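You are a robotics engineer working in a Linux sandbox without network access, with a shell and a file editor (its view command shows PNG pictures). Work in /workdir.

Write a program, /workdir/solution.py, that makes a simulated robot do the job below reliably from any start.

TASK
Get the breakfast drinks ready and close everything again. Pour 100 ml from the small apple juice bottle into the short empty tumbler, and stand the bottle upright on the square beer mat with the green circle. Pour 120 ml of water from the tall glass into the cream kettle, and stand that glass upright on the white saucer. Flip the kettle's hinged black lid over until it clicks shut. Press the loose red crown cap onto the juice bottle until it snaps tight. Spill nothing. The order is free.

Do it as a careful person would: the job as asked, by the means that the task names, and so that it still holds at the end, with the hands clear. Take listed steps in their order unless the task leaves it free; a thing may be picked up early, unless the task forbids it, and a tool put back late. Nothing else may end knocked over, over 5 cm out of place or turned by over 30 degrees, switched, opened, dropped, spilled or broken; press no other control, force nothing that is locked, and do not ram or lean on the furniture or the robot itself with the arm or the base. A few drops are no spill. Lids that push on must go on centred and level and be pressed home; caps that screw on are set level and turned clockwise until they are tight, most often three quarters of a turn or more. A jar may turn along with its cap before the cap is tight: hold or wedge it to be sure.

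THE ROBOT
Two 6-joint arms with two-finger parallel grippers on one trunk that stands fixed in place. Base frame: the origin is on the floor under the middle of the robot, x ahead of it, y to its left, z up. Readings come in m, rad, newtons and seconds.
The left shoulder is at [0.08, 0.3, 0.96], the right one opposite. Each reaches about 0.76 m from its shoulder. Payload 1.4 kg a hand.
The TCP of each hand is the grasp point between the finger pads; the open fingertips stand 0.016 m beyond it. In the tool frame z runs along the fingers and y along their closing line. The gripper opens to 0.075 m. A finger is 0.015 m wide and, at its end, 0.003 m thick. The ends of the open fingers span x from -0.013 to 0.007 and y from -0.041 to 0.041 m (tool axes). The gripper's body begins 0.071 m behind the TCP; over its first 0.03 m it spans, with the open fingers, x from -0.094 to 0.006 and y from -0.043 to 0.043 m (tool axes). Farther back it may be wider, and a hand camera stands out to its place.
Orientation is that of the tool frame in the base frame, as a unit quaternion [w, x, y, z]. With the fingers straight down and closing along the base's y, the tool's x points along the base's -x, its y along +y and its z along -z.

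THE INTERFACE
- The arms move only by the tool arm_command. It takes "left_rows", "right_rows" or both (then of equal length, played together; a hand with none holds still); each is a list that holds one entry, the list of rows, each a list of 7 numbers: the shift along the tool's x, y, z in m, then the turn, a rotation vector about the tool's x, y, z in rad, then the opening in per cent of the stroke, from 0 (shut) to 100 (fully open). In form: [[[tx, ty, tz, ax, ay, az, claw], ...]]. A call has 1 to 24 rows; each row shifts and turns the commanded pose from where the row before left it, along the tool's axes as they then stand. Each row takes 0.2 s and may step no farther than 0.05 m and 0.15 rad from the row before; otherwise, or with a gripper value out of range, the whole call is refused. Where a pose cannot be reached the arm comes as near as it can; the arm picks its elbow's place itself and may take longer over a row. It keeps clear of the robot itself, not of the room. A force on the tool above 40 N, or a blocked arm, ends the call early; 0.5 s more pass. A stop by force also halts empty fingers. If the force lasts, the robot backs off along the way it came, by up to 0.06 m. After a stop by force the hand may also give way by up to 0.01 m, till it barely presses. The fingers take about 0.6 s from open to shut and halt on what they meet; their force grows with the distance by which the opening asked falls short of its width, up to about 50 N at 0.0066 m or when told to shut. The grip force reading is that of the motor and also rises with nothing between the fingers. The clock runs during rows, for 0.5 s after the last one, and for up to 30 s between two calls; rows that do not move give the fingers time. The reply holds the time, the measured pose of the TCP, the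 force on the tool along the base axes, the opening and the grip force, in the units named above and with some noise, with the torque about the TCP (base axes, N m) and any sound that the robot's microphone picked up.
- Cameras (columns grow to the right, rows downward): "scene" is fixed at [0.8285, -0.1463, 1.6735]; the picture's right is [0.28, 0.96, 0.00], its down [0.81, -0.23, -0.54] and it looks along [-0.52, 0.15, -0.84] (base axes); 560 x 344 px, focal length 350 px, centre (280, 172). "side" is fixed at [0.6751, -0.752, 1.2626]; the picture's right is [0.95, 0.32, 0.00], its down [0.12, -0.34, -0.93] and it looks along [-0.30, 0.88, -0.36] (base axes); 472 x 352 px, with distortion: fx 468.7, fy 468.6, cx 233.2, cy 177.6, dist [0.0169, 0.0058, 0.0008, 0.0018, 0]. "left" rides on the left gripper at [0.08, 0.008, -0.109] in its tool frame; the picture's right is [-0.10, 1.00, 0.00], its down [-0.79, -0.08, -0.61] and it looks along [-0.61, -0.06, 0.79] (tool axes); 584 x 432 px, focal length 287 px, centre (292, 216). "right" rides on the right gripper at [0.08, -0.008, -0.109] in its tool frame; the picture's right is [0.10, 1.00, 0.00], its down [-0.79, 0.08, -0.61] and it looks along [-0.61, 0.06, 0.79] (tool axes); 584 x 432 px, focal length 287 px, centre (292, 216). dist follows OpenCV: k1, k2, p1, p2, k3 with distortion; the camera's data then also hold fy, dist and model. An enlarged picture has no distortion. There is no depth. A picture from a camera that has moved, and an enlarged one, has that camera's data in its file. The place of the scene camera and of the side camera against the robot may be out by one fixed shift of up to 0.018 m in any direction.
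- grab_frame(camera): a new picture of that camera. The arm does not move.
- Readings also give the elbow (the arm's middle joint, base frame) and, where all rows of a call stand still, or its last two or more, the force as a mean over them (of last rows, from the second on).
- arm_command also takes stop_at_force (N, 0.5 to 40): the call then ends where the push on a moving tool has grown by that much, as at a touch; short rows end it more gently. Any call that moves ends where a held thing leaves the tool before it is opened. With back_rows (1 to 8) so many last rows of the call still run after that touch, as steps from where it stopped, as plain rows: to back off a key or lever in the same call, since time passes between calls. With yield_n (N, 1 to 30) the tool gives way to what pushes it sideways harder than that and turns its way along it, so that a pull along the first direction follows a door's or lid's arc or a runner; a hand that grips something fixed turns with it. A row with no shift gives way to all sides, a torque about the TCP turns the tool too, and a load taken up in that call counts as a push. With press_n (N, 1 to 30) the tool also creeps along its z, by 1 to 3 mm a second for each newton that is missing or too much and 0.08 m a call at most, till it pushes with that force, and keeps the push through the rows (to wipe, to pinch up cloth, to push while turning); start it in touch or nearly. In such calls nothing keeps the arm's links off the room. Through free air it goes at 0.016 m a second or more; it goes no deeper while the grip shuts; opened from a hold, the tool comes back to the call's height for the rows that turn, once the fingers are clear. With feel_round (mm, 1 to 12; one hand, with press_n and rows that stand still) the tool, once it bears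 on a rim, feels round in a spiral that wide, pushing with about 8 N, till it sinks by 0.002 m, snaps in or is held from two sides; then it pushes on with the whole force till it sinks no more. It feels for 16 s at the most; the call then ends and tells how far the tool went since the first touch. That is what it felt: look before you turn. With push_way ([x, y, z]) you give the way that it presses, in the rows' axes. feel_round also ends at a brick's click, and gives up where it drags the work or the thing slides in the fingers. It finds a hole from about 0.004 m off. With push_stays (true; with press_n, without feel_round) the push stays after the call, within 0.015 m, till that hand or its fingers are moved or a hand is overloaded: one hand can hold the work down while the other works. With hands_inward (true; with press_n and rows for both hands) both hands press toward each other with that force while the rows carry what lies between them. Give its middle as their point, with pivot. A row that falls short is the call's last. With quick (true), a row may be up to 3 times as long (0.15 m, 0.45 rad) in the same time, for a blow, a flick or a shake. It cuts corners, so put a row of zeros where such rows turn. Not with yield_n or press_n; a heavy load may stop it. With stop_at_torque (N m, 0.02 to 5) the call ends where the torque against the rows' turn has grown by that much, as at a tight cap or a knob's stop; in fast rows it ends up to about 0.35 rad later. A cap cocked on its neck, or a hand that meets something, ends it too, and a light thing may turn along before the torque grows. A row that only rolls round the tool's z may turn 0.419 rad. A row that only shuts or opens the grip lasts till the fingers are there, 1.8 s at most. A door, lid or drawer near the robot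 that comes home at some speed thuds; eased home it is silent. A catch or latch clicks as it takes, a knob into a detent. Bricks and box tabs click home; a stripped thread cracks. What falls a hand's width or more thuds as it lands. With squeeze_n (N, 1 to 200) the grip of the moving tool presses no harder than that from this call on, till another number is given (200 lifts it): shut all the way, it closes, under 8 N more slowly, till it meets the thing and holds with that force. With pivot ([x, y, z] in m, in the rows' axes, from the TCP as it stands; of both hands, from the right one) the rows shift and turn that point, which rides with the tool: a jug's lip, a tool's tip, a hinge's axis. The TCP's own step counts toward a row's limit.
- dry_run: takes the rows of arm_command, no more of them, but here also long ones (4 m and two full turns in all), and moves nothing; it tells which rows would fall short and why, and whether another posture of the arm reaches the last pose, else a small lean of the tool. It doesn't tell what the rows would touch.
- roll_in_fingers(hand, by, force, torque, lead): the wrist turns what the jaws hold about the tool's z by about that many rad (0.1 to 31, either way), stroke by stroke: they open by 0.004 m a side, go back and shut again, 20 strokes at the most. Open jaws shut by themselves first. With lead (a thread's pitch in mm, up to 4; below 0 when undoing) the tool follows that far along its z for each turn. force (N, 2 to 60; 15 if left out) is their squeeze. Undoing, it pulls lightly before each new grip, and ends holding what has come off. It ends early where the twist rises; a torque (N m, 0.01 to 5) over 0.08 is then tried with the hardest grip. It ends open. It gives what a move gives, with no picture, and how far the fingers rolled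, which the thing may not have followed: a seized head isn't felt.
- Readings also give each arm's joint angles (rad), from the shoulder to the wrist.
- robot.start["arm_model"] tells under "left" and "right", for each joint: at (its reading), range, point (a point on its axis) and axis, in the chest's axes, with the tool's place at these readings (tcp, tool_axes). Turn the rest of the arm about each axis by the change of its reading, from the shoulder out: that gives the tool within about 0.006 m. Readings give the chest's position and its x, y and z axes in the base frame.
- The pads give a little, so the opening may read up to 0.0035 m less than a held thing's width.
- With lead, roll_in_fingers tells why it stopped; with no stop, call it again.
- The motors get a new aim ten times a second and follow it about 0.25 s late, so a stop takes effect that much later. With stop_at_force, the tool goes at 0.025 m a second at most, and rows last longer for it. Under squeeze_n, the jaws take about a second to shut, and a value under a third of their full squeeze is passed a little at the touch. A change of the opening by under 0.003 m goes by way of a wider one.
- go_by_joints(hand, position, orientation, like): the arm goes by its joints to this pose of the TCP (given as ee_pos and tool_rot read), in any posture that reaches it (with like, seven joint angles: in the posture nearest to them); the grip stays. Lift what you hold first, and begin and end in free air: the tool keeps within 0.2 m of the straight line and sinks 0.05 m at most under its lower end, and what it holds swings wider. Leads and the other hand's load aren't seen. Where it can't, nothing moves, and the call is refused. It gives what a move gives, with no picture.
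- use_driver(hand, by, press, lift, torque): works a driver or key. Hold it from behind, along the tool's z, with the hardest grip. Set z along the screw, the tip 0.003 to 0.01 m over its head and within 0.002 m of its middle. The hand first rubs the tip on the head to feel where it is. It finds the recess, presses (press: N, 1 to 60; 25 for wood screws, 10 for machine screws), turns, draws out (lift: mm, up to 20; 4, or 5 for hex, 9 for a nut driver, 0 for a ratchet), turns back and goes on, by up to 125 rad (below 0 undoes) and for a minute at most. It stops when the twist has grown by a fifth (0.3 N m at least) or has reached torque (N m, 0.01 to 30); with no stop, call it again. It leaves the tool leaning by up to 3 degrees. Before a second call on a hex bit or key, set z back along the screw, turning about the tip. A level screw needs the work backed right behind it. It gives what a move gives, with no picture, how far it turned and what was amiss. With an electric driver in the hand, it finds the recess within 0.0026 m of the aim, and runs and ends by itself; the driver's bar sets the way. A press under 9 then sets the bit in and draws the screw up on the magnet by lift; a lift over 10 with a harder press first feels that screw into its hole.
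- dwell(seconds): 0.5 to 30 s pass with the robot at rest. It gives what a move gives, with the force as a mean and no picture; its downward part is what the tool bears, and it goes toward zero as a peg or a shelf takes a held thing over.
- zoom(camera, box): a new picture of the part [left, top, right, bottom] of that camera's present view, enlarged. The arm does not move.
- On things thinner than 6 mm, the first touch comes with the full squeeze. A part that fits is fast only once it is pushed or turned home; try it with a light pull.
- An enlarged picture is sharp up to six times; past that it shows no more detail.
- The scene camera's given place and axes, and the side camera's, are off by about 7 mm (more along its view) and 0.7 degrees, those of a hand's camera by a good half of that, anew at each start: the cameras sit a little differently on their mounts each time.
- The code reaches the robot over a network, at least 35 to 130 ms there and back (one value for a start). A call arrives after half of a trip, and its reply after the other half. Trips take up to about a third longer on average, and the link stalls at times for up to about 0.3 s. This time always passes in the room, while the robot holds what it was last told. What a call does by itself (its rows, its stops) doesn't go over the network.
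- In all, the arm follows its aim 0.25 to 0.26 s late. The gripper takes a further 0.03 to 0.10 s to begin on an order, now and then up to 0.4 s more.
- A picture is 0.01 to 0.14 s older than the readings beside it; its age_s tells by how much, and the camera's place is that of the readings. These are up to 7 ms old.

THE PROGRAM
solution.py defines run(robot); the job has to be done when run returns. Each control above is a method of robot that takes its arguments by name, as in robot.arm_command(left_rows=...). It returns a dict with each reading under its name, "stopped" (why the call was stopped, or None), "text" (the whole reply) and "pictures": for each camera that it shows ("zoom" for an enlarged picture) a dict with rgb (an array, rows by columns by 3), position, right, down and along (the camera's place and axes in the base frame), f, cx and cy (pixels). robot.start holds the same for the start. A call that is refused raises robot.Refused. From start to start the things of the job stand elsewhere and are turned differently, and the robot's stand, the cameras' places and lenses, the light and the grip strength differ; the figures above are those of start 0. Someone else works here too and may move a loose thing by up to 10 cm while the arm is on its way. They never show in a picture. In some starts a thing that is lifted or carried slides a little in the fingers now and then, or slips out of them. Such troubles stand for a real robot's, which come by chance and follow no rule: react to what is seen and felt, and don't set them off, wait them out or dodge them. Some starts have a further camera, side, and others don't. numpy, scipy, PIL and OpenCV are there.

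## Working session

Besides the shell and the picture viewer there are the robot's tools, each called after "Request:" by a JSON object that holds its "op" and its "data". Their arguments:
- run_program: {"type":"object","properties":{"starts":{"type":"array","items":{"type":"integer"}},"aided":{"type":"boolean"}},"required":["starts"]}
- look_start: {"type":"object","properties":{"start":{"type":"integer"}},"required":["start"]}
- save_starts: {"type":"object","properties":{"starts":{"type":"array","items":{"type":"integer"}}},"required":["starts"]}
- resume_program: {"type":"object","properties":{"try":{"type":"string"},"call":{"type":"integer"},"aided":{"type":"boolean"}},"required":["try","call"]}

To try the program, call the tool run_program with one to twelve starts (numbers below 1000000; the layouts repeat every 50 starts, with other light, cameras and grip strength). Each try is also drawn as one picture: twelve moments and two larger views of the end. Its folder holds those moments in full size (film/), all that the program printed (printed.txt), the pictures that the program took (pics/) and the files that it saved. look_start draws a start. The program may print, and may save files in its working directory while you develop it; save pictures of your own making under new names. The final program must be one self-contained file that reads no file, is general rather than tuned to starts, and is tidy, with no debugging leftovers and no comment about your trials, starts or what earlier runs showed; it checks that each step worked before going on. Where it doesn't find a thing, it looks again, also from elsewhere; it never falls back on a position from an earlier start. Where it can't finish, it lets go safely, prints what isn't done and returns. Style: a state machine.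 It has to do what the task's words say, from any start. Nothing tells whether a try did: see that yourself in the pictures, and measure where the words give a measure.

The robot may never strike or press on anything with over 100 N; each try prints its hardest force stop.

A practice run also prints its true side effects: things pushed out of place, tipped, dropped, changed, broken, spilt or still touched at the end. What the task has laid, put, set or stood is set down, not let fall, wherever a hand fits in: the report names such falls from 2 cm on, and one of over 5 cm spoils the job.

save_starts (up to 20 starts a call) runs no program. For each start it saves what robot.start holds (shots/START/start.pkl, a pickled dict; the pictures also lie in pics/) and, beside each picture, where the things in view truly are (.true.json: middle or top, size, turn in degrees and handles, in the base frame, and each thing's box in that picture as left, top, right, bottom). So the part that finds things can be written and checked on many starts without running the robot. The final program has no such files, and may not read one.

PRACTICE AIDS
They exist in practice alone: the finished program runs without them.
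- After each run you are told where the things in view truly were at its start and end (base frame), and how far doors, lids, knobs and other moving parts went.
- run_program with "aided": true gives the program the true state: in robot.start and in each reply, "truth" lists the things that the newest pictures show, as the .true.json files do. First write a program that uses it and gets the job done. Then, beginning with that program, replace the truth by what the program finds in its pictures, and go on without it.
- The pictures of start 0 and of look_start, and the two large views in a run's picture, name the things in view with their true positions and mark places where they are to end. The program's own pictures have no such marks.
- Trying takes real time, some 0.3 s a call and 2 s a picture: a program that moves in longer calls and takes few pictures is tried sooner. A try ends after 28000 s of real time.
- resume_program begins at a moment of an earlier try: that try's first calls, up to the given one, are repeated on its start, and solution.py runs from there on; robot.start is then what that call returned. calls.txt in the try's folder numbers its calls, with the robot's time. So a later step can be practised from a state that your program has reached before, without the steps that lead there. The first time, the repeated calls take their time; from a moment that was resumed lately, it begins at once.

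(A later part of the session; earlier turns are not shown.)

```bash
cd /workdir; cat src/a_geometry.py src/b_things.py src/c_planning.py
```

```text
"""Gets the breakfast drinks ready: pours juice and water, stands the vessels on their stands, shuts lid and cap.

The hands' cameras and the scene camera survey the table and are calibrated on what they see. Each pour is made in
pulses, with the level read from pictures in between. The job itself is the state machine at the end of this file.
"""

import re
from collections import Counter
from copy import copy
from dataclasses import dataclass
from functools import partial

import cv2
import numpy as np
from scipy.spatial.transform import Rotation

# ---------------------------------------------------------------------------------------------------------------
# Poses are 4 x 4 matrices in the base frame; most helpers also take stacks of them.
# ---------------------------------------------------------------------------------------------------------------

UP = np.array([0.0, 0.0, 1.0])
TABLE_Z = 0.746
rad = np.radians


def unit(v):
    v = np.asarray(v, float)
    return v / np.maximum(np.linalg.norm(v, axis=-1, keepdims=True), 1e-12)


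def heading(angle):
    angle = np.asarray(angle, float)
    return np.stack([np.cos(angle), np.sin(angle), np.zeros_like(angle)], -1)


def bearing(v):
    return np.arctan2(v[..., 1], v[..., 0])


def rot(vector):
    vector = np.asarray(vector, float)
    return Rotation.from_rotvec(vector.reshape(-1, 3)).as_matrix().reshape(vector.shape + (3,))


def rotvec(matrix):
    return Rotation.from_matrix(matrix.reshape(-1, 3, 3)).as_rotvec().reshape(matrix.shape[:-1])


def rot_about(axis, angle):
    """Rotation about the coordinate axis 0, 1 or 2."""
    angle = np.asarray(angle, float)
    out = np.zeros(angle.shape + (3, 3))
    i, j = (axis + 1) % 3, (axis + 2) % 3
    out[..., axis, axis] = 1
    out[..., i, i] = out[..., j, j] = np.cos(angle)
    out[..., j, i] = np.sin(angle)
    out[..., i, j] = -np.sin(angle)
    return out


def pose(place=(0, 0, 0), axes=np.eye(3)):
    place = np.asarray(place, float)
    out = np.zeros(np.broadcast_shapes(place.shape[:-1], axes.shape[:-2]) + (4, 4))
    out[..., :3, :3], out[..., :3, 3], out[..., 3, 3] = axes, place, 1
    return out


def shifted(frame, by):
    return pose(frame[..., :3, 3] + by, frame[..., :3, :3])


def apply(frame, points):
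    """Points (n, 3) given in a frame, or in each of a stack of frames, in the parent's axes."""
    return np.asarray(points, float) @ np.swapaxes(frame[..., :3, :3], -1, -2) + frame[..., None, :3, 3]


def tool_axes(yaw, pitch, roll=0.0):
    """Tool axes with the fingers pointing along yaw and by pitch below the horizon."""
    return rot_about(2, yaw) @ rot_about(1, np.asarray(pitch) + np.pi / 2) @ rot_about(2, roll)


def gap_between(a, b):
    """Distance and angle between poses."""
    cosine = ((a[..., :3, :3] * b[..., :3, :3]).sum((-1, -2)) - 1) / 2
    return np.linalg.norm(a[..., :3, 3] - b[..., :3, 3], axis=-1), np.arccos(np.clip(cosine, -1, 1))


def blend(a, b, share):
    share = np.asarray(share, float)[..., None]
    turn = rotvec(np.swapaxes(a[..., :3, :3], -1, -2) @ b[..., :3, :3])
    return pose(a[..., :3, 3] + share * (b[..., :3, 3] - a[..., :3, 3]), a[..., :3, :3] @ rot(share * turn))


def densify(path, step=0.02, turn=0.12):
    out = [np.asarray(path[:1])]
    for a, b in zip(path[:-1], path[1:]):
        distance, angle = gap_between(a, b)
        count = max(1, int(np.ceil(max(distance / step, angle / turn))))
        out.append(blend(a, b, np.arange(1, count + 1) / count))
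    return np.concatenate(out)


# ---------------------------------------------------------------------------------------------------------------
# The arms. Angles: base yaw, shoulder, elbow, wrist pitch, wrist yaw, roll, with the same signs for both arms.
# ---------------------------------------------------------------------------------------------------------------

SIDE = {"left": 1.0, "right": -1.0}
UPPER_ARM, FOREARM, FOREARM_BEND, WRIST_LINK = 0.264, 0.2522, 0.2402, 0.074
WRIST_TO_TCP = np.array([0.044, 0.0, 0.1663])
JOINT_LOW = np.array([-1.9, -1.536, 0.035, -1.536, -1.536, -2.06])
JOINT_HIGH = np.array([1.9, 2.06, 3.05, 1.536, 1.536, 2.06])
STROKE = 0.075
NO_BALLS = np.zeros((0, 4))
FINGER_END = 0.016
FINGER_BALLS = np.array([[-0.002, 0.001, 0.008, 0.009], [-0.006, 0.003, -0.008, 0.012],
                         [-0.010, 0.006, -0.028, 0.017], [-0.010, 0.011, -0.055, 0.019],
                         [-0.040, 0.010, -0.056, 0.018], [-0.076, 0.009, -0.069, 0.019]])
BODY_BALLS = np.array([[x, y, -0.085, 0.018] for x in (-0.011, -0.044, -0.077) for y in (-0.028, 0.0, 0.028)]
                      + [[-0.044, 0, z, 0.033] for z in (-0.115, -0.145, -0.175)]
                      + [[x, 0, -0.123, 0.011] for x in (0.0, 0.02, 0.04, 0.06)] + [[0.083, 0, -0.121, 0.022]])
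ROUGH_HAND = np.array([[0, 0, -0.03, 0.06], [-0.04, 0, -0.1, 0.07], [0.07, 0, -0.12, 0.04]])
WRIST_BALLS = np.array([[-0.066, 0, 0.07, 0.046], [-0.03, 0, 0.03, 0.036], [0, 0, 0, 0.046]])


class Chain:
    """The links of one arm. offsets: by how much each joint truly stands beyond its motor's angle."""

    def __init__(self, hand, offsets=np.zeros(6), shift=np.zeros(3)):
        self.base, self.offsets = np.array([0.06, 0.3 * SIDE[hand], 0.96]) + shift, offsets

    def solve(self, tool):
        """Motor angles for tool poses, and the slack (rad) to the nearest limit, below zero where out of reach."""
        axes = tool[..., :3, :3]
        wrist = tool[..., :3, 3] - axes @ WRIST_TO_TCP - self.base
        yaw, radius = bearing(wrist), np.hypot(wrist[..., 0], wrist[..., 1])
        local = rot_about(2, -yaw) @ axes
        sideways = np.arcsin(np.clip(local[..., 1, 2], -1, 1))
        pitch = np.pi / 2 + np.arctan2(-local[..., 2, 2], local[..., 0, 2])
        pitch = np.where(pitch < -0.5, pitch + 2 * np.pi, pitch)
        out, up = radius - 0.02 - WRIST_LINK * np.sin(pitch), wrist[..., 2] - WRIST_LINK * np.cos(pitch)
        cosine = (out ** 2 + up ** 2 - UPPER_ARM ** 2 - FOREARM ** 2) / (2 * UPPER_ARM * FOREARM)
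        bend = np.arccos(np.clip(cosine, -1, 1))
        shoulder = np.arctan2(out, up) - np.arctan2(FOREARM * np.sin(bend), UPPER_ARM + FOREARM * np.cos(bend))
        elbow = bend + FOREARM_BEND
        roll = bearing((rot_about(0, sideways) @ rot_about(1, -pitch) @ local)[..., :, 0])
        joints = np.stack([yaw, shoulder, elbow, pitch - shoulder - elbow, sideways, roll], -1) - self.offsets
        slack = np.minimum(joints - JOINT_LOW, JOINT_HIGH - joints).min(-1)
        return joints, np.minimum.reduce([slack, (0.97 - cosine) * 2, (radius - 0.07) * 5, 1.4 - np.abs(sideways)])

    def joints(self, tool):
        return self.solve(tool)[0]

    def links(self, joints):
        """Shoulder and elbow places, the frame of the wrist link, and the tool pose."""
        joints = joints + self.offsets
        plane = rot_about(2, joints[..., 0])
        upper, fore, pitch = np.moveaxis(np.cumsum(joints[..., 1:4], -1), -1, 0)
        shoulder = self.base + 0.02 * plane[..., 0]
        elbow = shoulder + UPPER_ARM * (plane @ rot_about(1, upper))[..., 2]
        wrist = pose(elbow + FOREARM * (plane @ rot_about(1, fore - FOREARM_BEND))[..., 2], plane @ rot_about(1, pitch))
        axes = wrist[..., :3, :3] @ rot_about(0, -joints[..., 4]) @ rot_about(2, joints[..., 5])
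        tcp = wrist[..., :3, 3] + WRIST_LINK * wrist[..., :3, 2] + axes @ WRIST_TO_TCP
        return shoulder, elbow, wrist, pose(tcp, axes)

    def tool(self, joints):
        return self.links(joints)[3]

    def lever_arms(self, joints, point):
        """How fast a point on the tool rises with each joint."""
        nudged = joints[..., None, :] + 1e-4 * np.vstack([np.zeros(6), np.eye(6)])
        heights = apply(self.tool(nudged), [point])[..., 0, 2]
        return (heights[..., 1:] - heights[..., :1]) / 1e-4

    def balls(self, joints, on_tool):
        """Centres and radii of the balls that cover what rides on the tool, the wrist, the forearm and the elbow."""
        _, elbow, wrist, tool = self.links(joints)
        shares = np.linspace(0, 0.8, 5)[:, None]
        forearm = elbow[..., None, :] * (1 - shares) + wrist[..., None, :3, 3] * shares
        centres = np.concatenate([apply(tool, on_tool[:, :3]), apply(wrist, WRIST_BALLS[:, :3]), forearm], -2)
        return centres, np.concatenate([on_tool[:, 3], WRIST_BALLS[:, 3], np.full(len(shares), 0.052)])


def hand_balls(width=STROKE):
    """Balls (x, y, z, radius) in the tool frame that cover the hand; the fingers come first, from their tips on."""
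    finger = FINGER_BALLS + [0, width / 2, 0, 0]
    return np.vstack([np.stack([finger, finger * [1, -1, 1, 1]], 1).reshape(-1, 4), BODY_BALLS])


# ---------------------------------------------------------------------------------------------------------------
# The things on the table. Profiles are rows of (height, radius); a thing's place is the middle of its foot.
# ---------------------------------------------------------------------------------------------------------------

WEIR = 0.59


def segment(radius, cut):
    """The area of a circle beyond a line at this distance from its middle."""
    cut = np.clip(cut / radius, -1, 1)
    return radius ** 2 * (np.arccos(cut) - cut * np.sqrt(1 - cut ** 2))


class Vessel:
    """A body of revolution that holds liquid."""

    def __init__(self, outer, inner):
        self.outer, self.inner = np.array(outer), np.array(inner)
        self.height, self.mouth = self.outer[-1]
        self.radius = self.outer[:, 1].max()
        self.levels = np.linspace(self.inner[0, 0], self.height, 150)
        self.bores = np.interp(self.levels, *self.inner.T)
        self.slice_ml = 1e6 * (self.levels[1] - self.levels[0])

    def outer_radius(self, height):
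        return np.interp(height, *self.outer.T)

    def bore(self, height):
        return np.interp(height, *self.inner.T)

    def volume(self, level):
        """Millilitres in the upright vessel when filled to this height above its foot."""
        areas = np.pi * self.bores ** 2
        return np.interp(level, self.levels, (np.cumsum(areas) - areas / 2 - areas[0] / 2) * self.slice_ml)

    def holds(self, tilt, head=0.0):
        """The millilitres in the vessel at a tilt while the surface stands so high over the lip."""
        cuts = self.bores[-1] - (self.height - self.levels) / np.tan(tilt) - head / np.sin(tilt)
        return segment(self.bores, cuts).sum(-1) * self.slice_ml

    def onset(self, volume):
        """The tilt at which so many millilitres begin to run out."""
        tilts = rad(np.arange(100, 30, -1.0))
        return np.interp(volume, self.holds(tilts[:, None]), tilts)

    def poured(self, volume, tilts, seconds):
        """The millilitres that have run over the lip, as over a weir, after each of these tilts has lasted so long."""
        heads, mouth, out = np.linspace(0, 0.05, 26), self.bores[-1], [0.0]
        flows = 1e6 * WEIR * segment(mouth, mouth - heads) * np.sqrt(9.81 * heads)
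        for tilt in tilts:
            head = np.interp(volume - out[-1], self.holds(tilt, heads[:, None]), heads)
            out.append(out[-1] + seconds * np.interp(np.sqrt(head), np.sqrt(heads), flows ** 0.25) ** 4)
        return np.array(out[1:])

    def balls(self):
        """Balls (x, y, z, radius) that cover the vessel: along its axis and round its foot and mouth."""
        heights = np.linspace(0.028, self.height - self.mouth, 6)
        core = np.column_stack([0 * heights, 0 * heights, heights, self.outer_radius(heights)])
        ring = heading(np.arange(8) * np.pi / 4)
        edges = [np.column_stack([ring * (r - 0.006) + UP * h, np.full(8, 0.007)])
                 for h, r in ((0.006, self.outer[1, 1]), (self.height - 0.006, self.mouth))]
        return np.vstack([core] + edges)


VESSELS = {
    "bottle": Vessel([(0, 0.025), (0.004, 0.0278), (0.097, 0.0278), (0.12, 0.0235), (0.14, 0.0178), (0.158, 0.013),
                      (0.19, 0.0125)],
                     [(0.006, 0.0252), (0.097, 0.0252), (0.12, 0.021), (0.14, 0.0152), (0.158, 0.0104),
                      (0.19, 0.0098)]),
    "glass": Vessel([(0, 0.0275), (0.002, 0.0286), (0.15, 0.0304)], [(0.0135, 0.0265), (0.15, 0.0282)]),
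    "tumbler": Vessel([(0, 0.0345), (0.002, 0.0357), (0.088, 0.0394)], [(0.015, 0.0336), (0.088, 0.0373)]),
    "kettle": Vessel([(0, 0.076), (0.016, 0.078), (0.196, 0.06)], [(0.02, 0.075), (0.196, 0.057)]),
}
GRIP_WIDTHS = {"bottle": 0.0554, "glass": 0.059, "cap": 0.0285}
EMPTY_WEIGHTS = {"bottle": 2.35, "glass": 2.8}
SEAT_HEIGHTS = {"mat": 0.002, "saucer": 0.006}
MAT_HEIGHT, MAT_CIRCLE = 0.003, 0.036
SAUCER_RADIUS, SAUCER_HEIGHT = 0.06, 0.014
CAP_RADIUS, CAP_HEIGHT = 0.0148, 0.008
LID_OPEN, LID_RADIUS, LID_MIDDLE, LID_TOP, LID_THICKNESS = rad(82), 0.056, 0.0575, 0.006, 0.012
LID_BEHIND = rad(112)
LID_HINGE = np.array([0.0615, 0.0, 0.199])
LID_KNOB = np.array([-0.0745, 0.0, 0.02])
HANDLE, HANDLE_RADIUS = np.array([[0.075, 0, 0.18], [0.12, 0, 0.174], [0.126, 0, 0.058], [0.085, 0, 0.046]]), 0.0105
SWITCH = 0.111 * heading(rad(-60)) + 0.022 * UP


def lid_frame(kettle, angle):
    """Frame at the hinge, z out of the lid's top, the lid along -x. The kettle's own x points to its handle."""
    return kettle @ pose(LID_HINGE, rot_about(1, angle))


def posts_of(name, frame, lid_angle):
    """Upright rounded cylinders (x, y, radius, bottom, top, padding) that cover a thing."""
    x, y, z = frame[:3, 3]
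    if name == "bottle":
        steps = [(0.028, 0.11), (0.025, 0.128), (0.021, 0.145), (0.016, 0.194)]
    elif name == "kettle":
        steps = [(0.078, 0.06), (0.073, 0.12), (0.067, 0.16), (0.063, 0.196)]
    elif name in VESSELS:
        steps = [(VESSELS[name].radius, VESSELS[name].height)]
    else:
        steps = {"saucer": [(SAUCER_RADIUS, SAUCER_HEIGHT)], "cap": [(CAP_RADIUS, CAP_HEIGHT)], "mat": []}[name]
    posts = [[x, y, radius, z, z + top, 0] for radius, top in steps]
    if name == "kettle":
        parts = apply(frame, [[0.125, 0, 0], [0.1, 0, 0], [0.078, 0, 0], [-0.06, 0, 0], SWITCH])
        spans = [(0.014, 0.04, 0.19), (0.014, 0.03, 0.197), (0.014, 0.03, 0.197), (0.019, 0.16, 0.196),
                 (0.022, 0, 0.035)]
        posts += [[p[0], p[1], radius, z + low, z + top, 0] for p, (radius, low, top) in zip(parts, spans)]
        if lid_angle is not None:
            posts += lid_posts(frame, lid_angle)
    return posts


def widened(posts, by):
    return [[x, y, radius + by, *rest] for x, y, radius, *rest in posts]


def lid_posts(kettle, angle):
    ring = np.vstack([0.046 * heading(np.arange(14) * np.pi / 7), 0.022 * heading(np.arange(6) * np.pi / 3)])
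    points = apply(lid_frame(kettle, angle), np.vstack([ring - [LID_MIDDLE, 0, 0], LID_KNOB]))
    return [[x, y, 0, z, z, 0.011] for x, y, z in points]


# ---------------------------------------------------------------------------------------------------------------
# Planning: every choice of a pose or a path is the one with the most room to things, robot and joint limits.
< truncated lines 315-383 >
...ay(corners))
            counts = (np.abs(np.diff(joints, axis=0)) @ [30, 30, 25, 15, 12, 8]).astype(int) + 2
            return self.chain.tool(np.vstack([np.linspace(a, b, n) for a, b, n in zip(joints, joints[1:], counts)]))

        def shortfall(poses):
            wanted = np.full(len(poses), 0.03)
            for end, room in zip((start, goal), ends):
                distance, angle = gap_between(poses, end)
                wanted = np.minimum(wanted, room - 0.003 + 0.15 * (distance + 0.1 * angle))
            if np.abs(np.diff(self.chain.joints(poses), axis=0)).max(initial=0) > 0.6:
                return 1.0
            return (wanted - self.room(poses, balls, load)).max()

        def raised(frame, height):
            return shifted(frame, UP * max(0, height - frame[2, 3]))

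        heights = max(start[2, 3], goal[2, 3]) + np.array([0, 0.04, 0.08, 0.13, 0.19])
        paths = [[start, goal]] + [[start, raised(start, h), raised(goal, h), goal] for h in heights]
        middles = blend(start, goal, rng.uniform(0.1, 0.9, 800))
        turns = rng.normal(0, 0.45, (800, 3)) * (UP if level else 1)
        middles = pose(middles[:, :3, 3] + rng.normal([-0.03, 0, 0.06], [0.1, 0.1, 0.07], (800, 3)),
                       rot(turns) @ middles[:, :3, :3])
        for middle in middles[self.room(middles, balls, load) > 0.03][:90]:
            first, last = (raised(end, min(middle[2, 3], end[2, 3] + rng.uniform(-0.1, 0.25))) for end in (start, goal))
            paths.append([start, first, middle, last, goal])
        paths.sort(key=lambda path: np.dot([1, 0.1], np.sum(gap_between(np.array(path[:-1]), np.array(path[1:])), 1)))
        best, least = None, 0.018
        reachable = (path for path in paths if self.chain.solve(np.array(path[1:-1] or [goal]))[1].min() > 0)
        for poses in map(poses_of, reachable):
            lack = shortfall(poses)
            if lack <= 0:
                return poses
            if lack < least:
                best, least = poses, lack
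        return best


def worth(room):
    """What a clearance is worth: no more once it is ample, and much less once it is tight."""
    return np.minimum(room, AMPLE) + 3 * np.minimum(room - TIGHT, 0)


def search(merit_of, low, high, count):
    """The best parameters between two bounds, by sampling and narrowing in; also their merit."""
    rng = np.random.default_rng(0)
    low, high = np.array(low, float), np.array(high, float)
    samples = rng.uniform(low, high, (count, len(low)))
    for spread in (0.12, 0.08, 0.08, 0.04, 0.04, 0.02):
        best = samples[np.argsort(-merit_of(samples))[:12]]
        samples = np.vstack([best, np.repeat(best, 20, 0) + rng.normal(0, spread, (240, len(low))) * (high - low)])
        samples = np.clip(samples, low, high)
    merits = merit_of(samples)
    return samples[merits.argmax()], merits.max()


def side_grip(pitch, height):
    """A vessel's pose in the tool frame when it is gripped from the side at this height."""
    axes = tool_axes(0, pitch)
    return np.linalg.inv(pose(UP * height + GRIP_DEPTH * axes[:, 2], axes))


def top_grip(pitch):
    """The cap's pose in the tool frame when it is gripped from above, with the fingertips on the table."""
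    return pose([-0.003, 0, FINGER_END - 0.0015], rot_about(1, np.pi + pitch))


def standing_tools(place, grip, yaws):
    """Tool poses that hold a thing upright at a place."""
    return pose(place, rot_about(2, yaws)) @ np.linalg.inv(grip)


def plan_stand(space, name, place, grip):
    """The best tool pose at a standing vessel, the shift to where the open hand is clear of it, and the merit."""
    vessel = VESSELS[name]
    yaws, slopes = (grid.ravel() for grid in np.meshgrid(rad(np.arange(-130, 131, 5.0)), [0.3, 0.8, 1.6, 4.0]))
    tools = standing_tools(place, grip, yaws)
    over_top = place[2] + vessel.height + 0.045 - tools[:, 2, 3]
    aways = (UP * slopes[:, None] - heading(yaws)) * np.minimum(APPROACH, over_top / slopes)[:, None]
    outward = shifted(tools[:, None], np.linspace(0, 1, 5)[:, None] * aways[:, None])
    upward = shifted(tools[:, None], np.array([0, HOVER / 2, HOVER])[:, None] * UP)
    own_posts = posts_of(name, pose(place), None)
    room = np.minimum.reduce([
        space.room(outward, hand_balls()).min(1),
        space.room(upward, hand_balls(2 * vessel.radius), balls_in_hand(name, grip), resting=True).min(1),
        post_distance(apply(outward, BODY_BALLS[:, :3]), BODY_BALLS[:, 3], own_posts).min(1) + 0.012])
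    merit = worth(room) - 0.003 * np.abs(space.chain.joints(tools)[:, 4]) - 0.001 * np.abs(slopes - 0.8)
    best = merit.argmax()
    return tools[best], aways[best], merit[best]


def plan_cap(space, place, grip):
    """The best tool pose that holds the cap level at a place; also its merit."""
    tools = standing_tools(place, grip, rad(np.arange(-180, 180, 5.0)))
    upward = shifted(tools[:, None], np.array([0, 0.025, 0.05])[:, None] * UP)
    room = space.room(upward, hand_balls(CAP_OPENING), reaching_down=6)
    merit = np.minimum(room.min(1), AMPLE) - 0.003 * np.abs(space.chain.joints(tools)[:, 5])
    return tools[merit.argmax()], merit.max()


def plan_capping(table):
    """The merit, the hand and the grip that serve best to take the cap and set it on; upright fingers are preferred."""
    mouth, options = table.place("bottle") + VESSELS["bottle"].height * UP, []
    for hand in SIDE:
        for pitch in CAP_PITCHES:
            grip = top_grip(pitch)
            merit = min(plan_cap(table.space(hand, ["cap"]), table.place("cap"), grip)[1],
                        plan_cap(table.space(hand, ["cap", "bottle"]), mouth, grip)[1])
            options.append((merit - 0.05 * pitch, (merit, hand, grip)))
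    return max(options, key=lambda option: option[0])[1]


class Pour:
    """Poses of a vessel that tilts toward a receiver, with its lip over the receiver once it is ready to flow.

    way: the direction of the tilt; turn: the hand's yaw from it; gap: the lip's height over the rim; aside: how far
    the stream falls beside the middle; unwind: how far the hand yaws back as the vessel comes upright.
    The stream is thrown the farther the more the vessel tilts. As drips fall behind it, it is aimed as far
    ahead as a margin to the rim allows.
    """

    LOWERING, RIM_MARGIN = rad(12), 0.038

    def __init__(self, drink, place, choice, merit=None):
        self.drink, self.place, self.choice, self.merit = drink, place, choice, merit
        self.vessel, self.receiver = VESSELS[drink.vessel], VESSELS[drink.receiver]
        self.way, self.turn, self.gap, self.aside, self.unwind = np.moveaxis(choice, -1, 0)

    def vessel_pose(self, tilt):
        toward, across, ready = heading(self.way), heading(self.way + np.pi / 2), self.drink.ready_tilt

        def axes_at(angle, spin):
            return rot(across * np.asarray(angle)[..., None]) @ rot_about(2, self.way + self.turn + spin)

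        flowing = np.maximum(tilt, ready)
        lip = self.vessel.mouth * heading(-self.turn) + self.vessel.height * UP
        over = self.receiver.height + self.gap + 0.03 * np.maximum(1 / np.tan(flowing), 0)
        thrown = np.interp(flowing, rad([66, 90]), [0.07, 0.225]) * np.sqrt(2 * self.gap / 9.81)
        ahead = self.receiver.bores[-1] - self.RIM_MARGIN - np.abs(self.aside) / 3 - thrown
        aim = self.place + ahead[..., None] * toward + self.aside[..., None] * across + over[..., None] * UP
        foot = aim - (axes_at(flowing, 0) @ lip[..., None])[..., 0]
        lift = np.asarray(np.interp(tilt, [0, ready - self.LOWERING, ready], [0.05, 0.025, 0]))
        return pose(foot + lift[..., None] * UP, axes_at(tilt, self.unwind * np.clip(1 - tilt / ready, 0, 1)))


def stream_room(drink, grip, turns):
    """How far the hand keeps from the stream, for each of its turns from the direction of the tilt."""
    vessel = VESSELS[drink.vessel]
    balls, lips = hand_balls(2 * vessel.radius), vessel.mouth * heading(-turns) + vessel.height * UP
    axes = rot_about(1, drink.most_tilt - rad(8)) @ rot_about(2, turns)
    from_lips = apply(np.linalg.inv(grip), balls[:, :3]) - lips[:, None]
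    ahead, aside, above = np.moveaxis(from_lips @ np.swapaxes(axes, 1, 2), -1, 0)
    distances = np.linalg.norm([np.minimum(ahead - 0.012, 0), aside, np.maximum(above, 0)], axis=0) - balls[:, 3]
    return distances.min(-1) - 0.45 * vessel.mouth


def plan_pour(space, drink, place, grip, former=None):
    """The best way to pour from a held vessel into the receiver at a place, or the former way while that is as good."""
    ready, most = drink.ready_tilt, drink.most_tilt
    tilts = np.array([0, ready - Pour.LOWERING, 0, ready / 3, 2 * ready / 3, ready, (ready + most) / 2, most])
    drooping = np.arange(len(tilts)) < 2
    balls, load = hand_balls(2 * VESSELS[drink.vessel].radius), balls_in_hand(drink.vessel, grip)
    leeway = 0.8 * (VESSELS[drink.receiver].bores[-1] - 0.028)

    def merit_of(choices):
        tools = Pour(drink, place, choices[:, None]).vessel_pose(tilts) @ np.linalg.inv(grip)
        joints, slack = space.chain.solve(tools[:, 2:])
        good = (slack.min(1) > 0) & (np.abs(np.diff(joints, axis=1)).max((1, 2)) < 1.2)
        room = -0.2 + 0.1 * np.minimum(slack.min(1), 0)
        drooped = shifted(tools[good], -DROOP * drooping[:, None] * UP)
        room[good] = (space.room(drooped, balls, load) + 0.02 * drooping).min(1)
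        way, turn, gap, aside, unwind = choices.T
        change = np.abs(np.sin((way - drink.way) / 2)) if drink.pulses else 0
        handward = np.maximum(-aside * np.sin(turn) + 0.15 * leeway, 0)
        return (worth(np.minimum(room, 0.022)) + 0.017 + np.minimum(stream_room(drink, grip, turn) - 0.009, 0)
                - 0.12 * (gap - 0.02) - 0.1 * np.abs(aside) - 0.5 * handward - 0.035 * np.abs(np.cos(turn) - 0.3)
                - 0.003 * np.abs(joints[:, -1, 4]) - 0.003 * np.abs(unwind) - 0.015 * change)

    if former and merit_of(former.choice[None])[0] > min(former.merit - 0.002, 0.015):
        return Pour(drink, place, former.choice, former.merit)
    low, high = [-np.pi, rad(-130), 0.015, -leeway, -0.8], [np.pi, rad(130), 0.18, leeway, 0.8]
    return Pour(drink, place, *search(merit_of, low, high, 10000))


def plan_transfer(table, drink):
    """The merit, the hand and the side grip that serve best to take, pour and set down a vessel."""
    name, options = drink.vessel, []
    places = [table.place(name), table.seat(drink.stand)]
    for hand in SIDE:
        free = table.space(hand, [name])
        for pitch, height in GRIPS[name]:
            grip = side_grip(rad(pitch), height)
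            ends = [plan_stand(table.space(hand, [name] + table.under(place)), name, place, grip)[2]
                    for place in places]
            options.append((ends, hand, grip, free))
    best = (-np.inf, None, None)
    for ends, hand, grip, free in sorted(options, key=lambda option: -min(option[0])):
        if 0.8 * min(ends) + 0.2 * AMPLE > best[0] + 0.002:
            merits = ends + [plan_pour(free, drink, table.place(drink.receiver), grip).merit]
            best = max(best, (0.8 * min(merits) + 0.2 * np.mean(merits), hand, grip), key=lambda option: option[0])
    return best


def lid_stroke(kettle, choice, angles):
    """Tool poses whose shut fingertips lie on the lid's top at these angles.

    choice: the touched spot (from the hinge, to the side), the tool's yaw and pitch at first and at last, its roll.
    """
    reach, aside, yaw, pitch, last_yaw, last_pitch, roll = np.moveaxis(choice, -1, 0)
    done = np.clip(1 - angles / LID_OPEN, 0, 1)
    axes = tool_axes(yaw + done * (last_yaw - yaw), pitch + done * (last_pitch - pitch), roll)
    lid, spot = lid_frame(kettle, angles), np.stack([-reach, aside, 0 * reach + LID_TOP + 0.004], -1)
    return lid @ pose(spot, np.swapaxes(lid[..., :3, :3], -1, -2) @ axes) @ pose([0.003, 0, 0.004 - FINGER_END])


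def plan_lid(space, kettle):
    """The best stroke that folds the lid shut, in a space without the lid; also its merit."""
    angles = np.r_[LID_BEHIND, np.linspace(LID_OPEN, 0, 5)]
    to_lid = np.linalg.inv(lid_frame(kettle, np.minimum(angles, LID_OPEN)))
    balls = hand_balls(0)[4:]
    lid = [[-LID_MIDDLE, 0, LID_RADIUS, LID_TOP - LID_THICKNESS, LID_TOP, 0], [*LID_KNOB[:2], 0.013, 0, 0.028, 0]]

    def merit_of(choices):
        tools = lid_stroke(kettle, choices[:, None], angles)
        joints, slack = space.chain.solve(tools)
        good = (slack.min(1) > 0) & (np.abs(np.diff(joints, axis=1)).max((1, 2)) < 0.7)
        room = np.full(len(choices), -0.2)
        from_lid = post_distance(apply(to_lid @ tools[good], balls[:, :3]), balls[:, 3], lid)
        room[good] = np.minimum(space.room(tools[good], balls) + 0.01, from_lid + 0.012).min(1)
        reach, aside, yaw, pitch, last_yaw, last_pitch, roll = choices.T
        on_lid = np.minimum(LID_RADIUS - np.hypot(reach - LID_MIDDLE, aside),
                            np.hypot(reach + LID_KNOB[0], aside) - 0.008)
        return (np.minimum(room, AMPLE) + 2 * np.minimum(on_lid - 0.018, 0) + 0.2 * reach + 0.006 * np.sin(last_pitch)
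                - 0.004 * (np.abs(last_yaw - yaw) + np.abs(last_pitch - pitch)) - 0.001 * np.abs(roll))

    return search(merit_of, [0.055, -0.036, -1.9, -0.1, -1.9, 0.3, -1.9], [0.095, 0.036, 1.9, 1.5, 1.9, 1.5, 1.9], 5000)


def plan_lookout(space, camera, balls, points, blockers, former):
    """A tool pose from which the hand's camera sees the points well and otherwise than from the former places."""
    middle = points.mean(0)

    def cameras_of(choices):
        way, rise, distance, roll = choices.T
        axes = tool_axes(way, rise, roll)
        return pose(middle - distance[:, None] * axes[..., 2], axes @ rot_about(0, -0.35))

    def merit_of(choices):
        cameras = cameras_of(choices)
        room = space.room(cameras @ np.linalg.inv(camera), balls)
        eyes = cameras[room > 0, :3, 3]
        rays, to_balls = points - eyes[:, None], blockers[:, :3] - eyes[:, None]
        ahead = unit(rays) @ np.swapaxes(to_balls, 1, 2)
        crossed = (to_balls ** 2).sum(-1)[:, None] - ahead ** 2 < blockers[:, 3] ** 2
        covered = (crossed & (ahead > 0) & (ahead < np.linalg.norm(rays, axis=-1)[..., None])).any(-1)
        local = rays @ cameras[room > 0, :3, :3]
        hidden = np.ones(len(choices))
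        hidden[room > 0] = (covered | (np.abs(local[..., :2]) > [0.95, 0.7] * local[..., 2:]).any(-1)).mean(-1)
        way, rise, distance, _ = choices.T
        glare = np.clip(np.cos(way) * np.cos(rise) - 0.35, 0, 1)
        repeated = sum(np.exp(-np.linalg.norm(cameras[:, :3, 3] - place, axis=-1) / 0.15) for place in former)
        return (60 * np.minimum(room - AMPLE, 0) - 2 * hidden - glare - repeated
                - 0.7 * np.abs(rise - 0.8) - 0.5 * distance)

    choice, merit = search(merit_of, [-np.pi, 0.45, 0.25, -np.pi], [np.pi, 1.35, 0.75, np.pi], 8000)
    return cameras_of(choice[None])[0] @ np.linalg.inv(camera), merit
```

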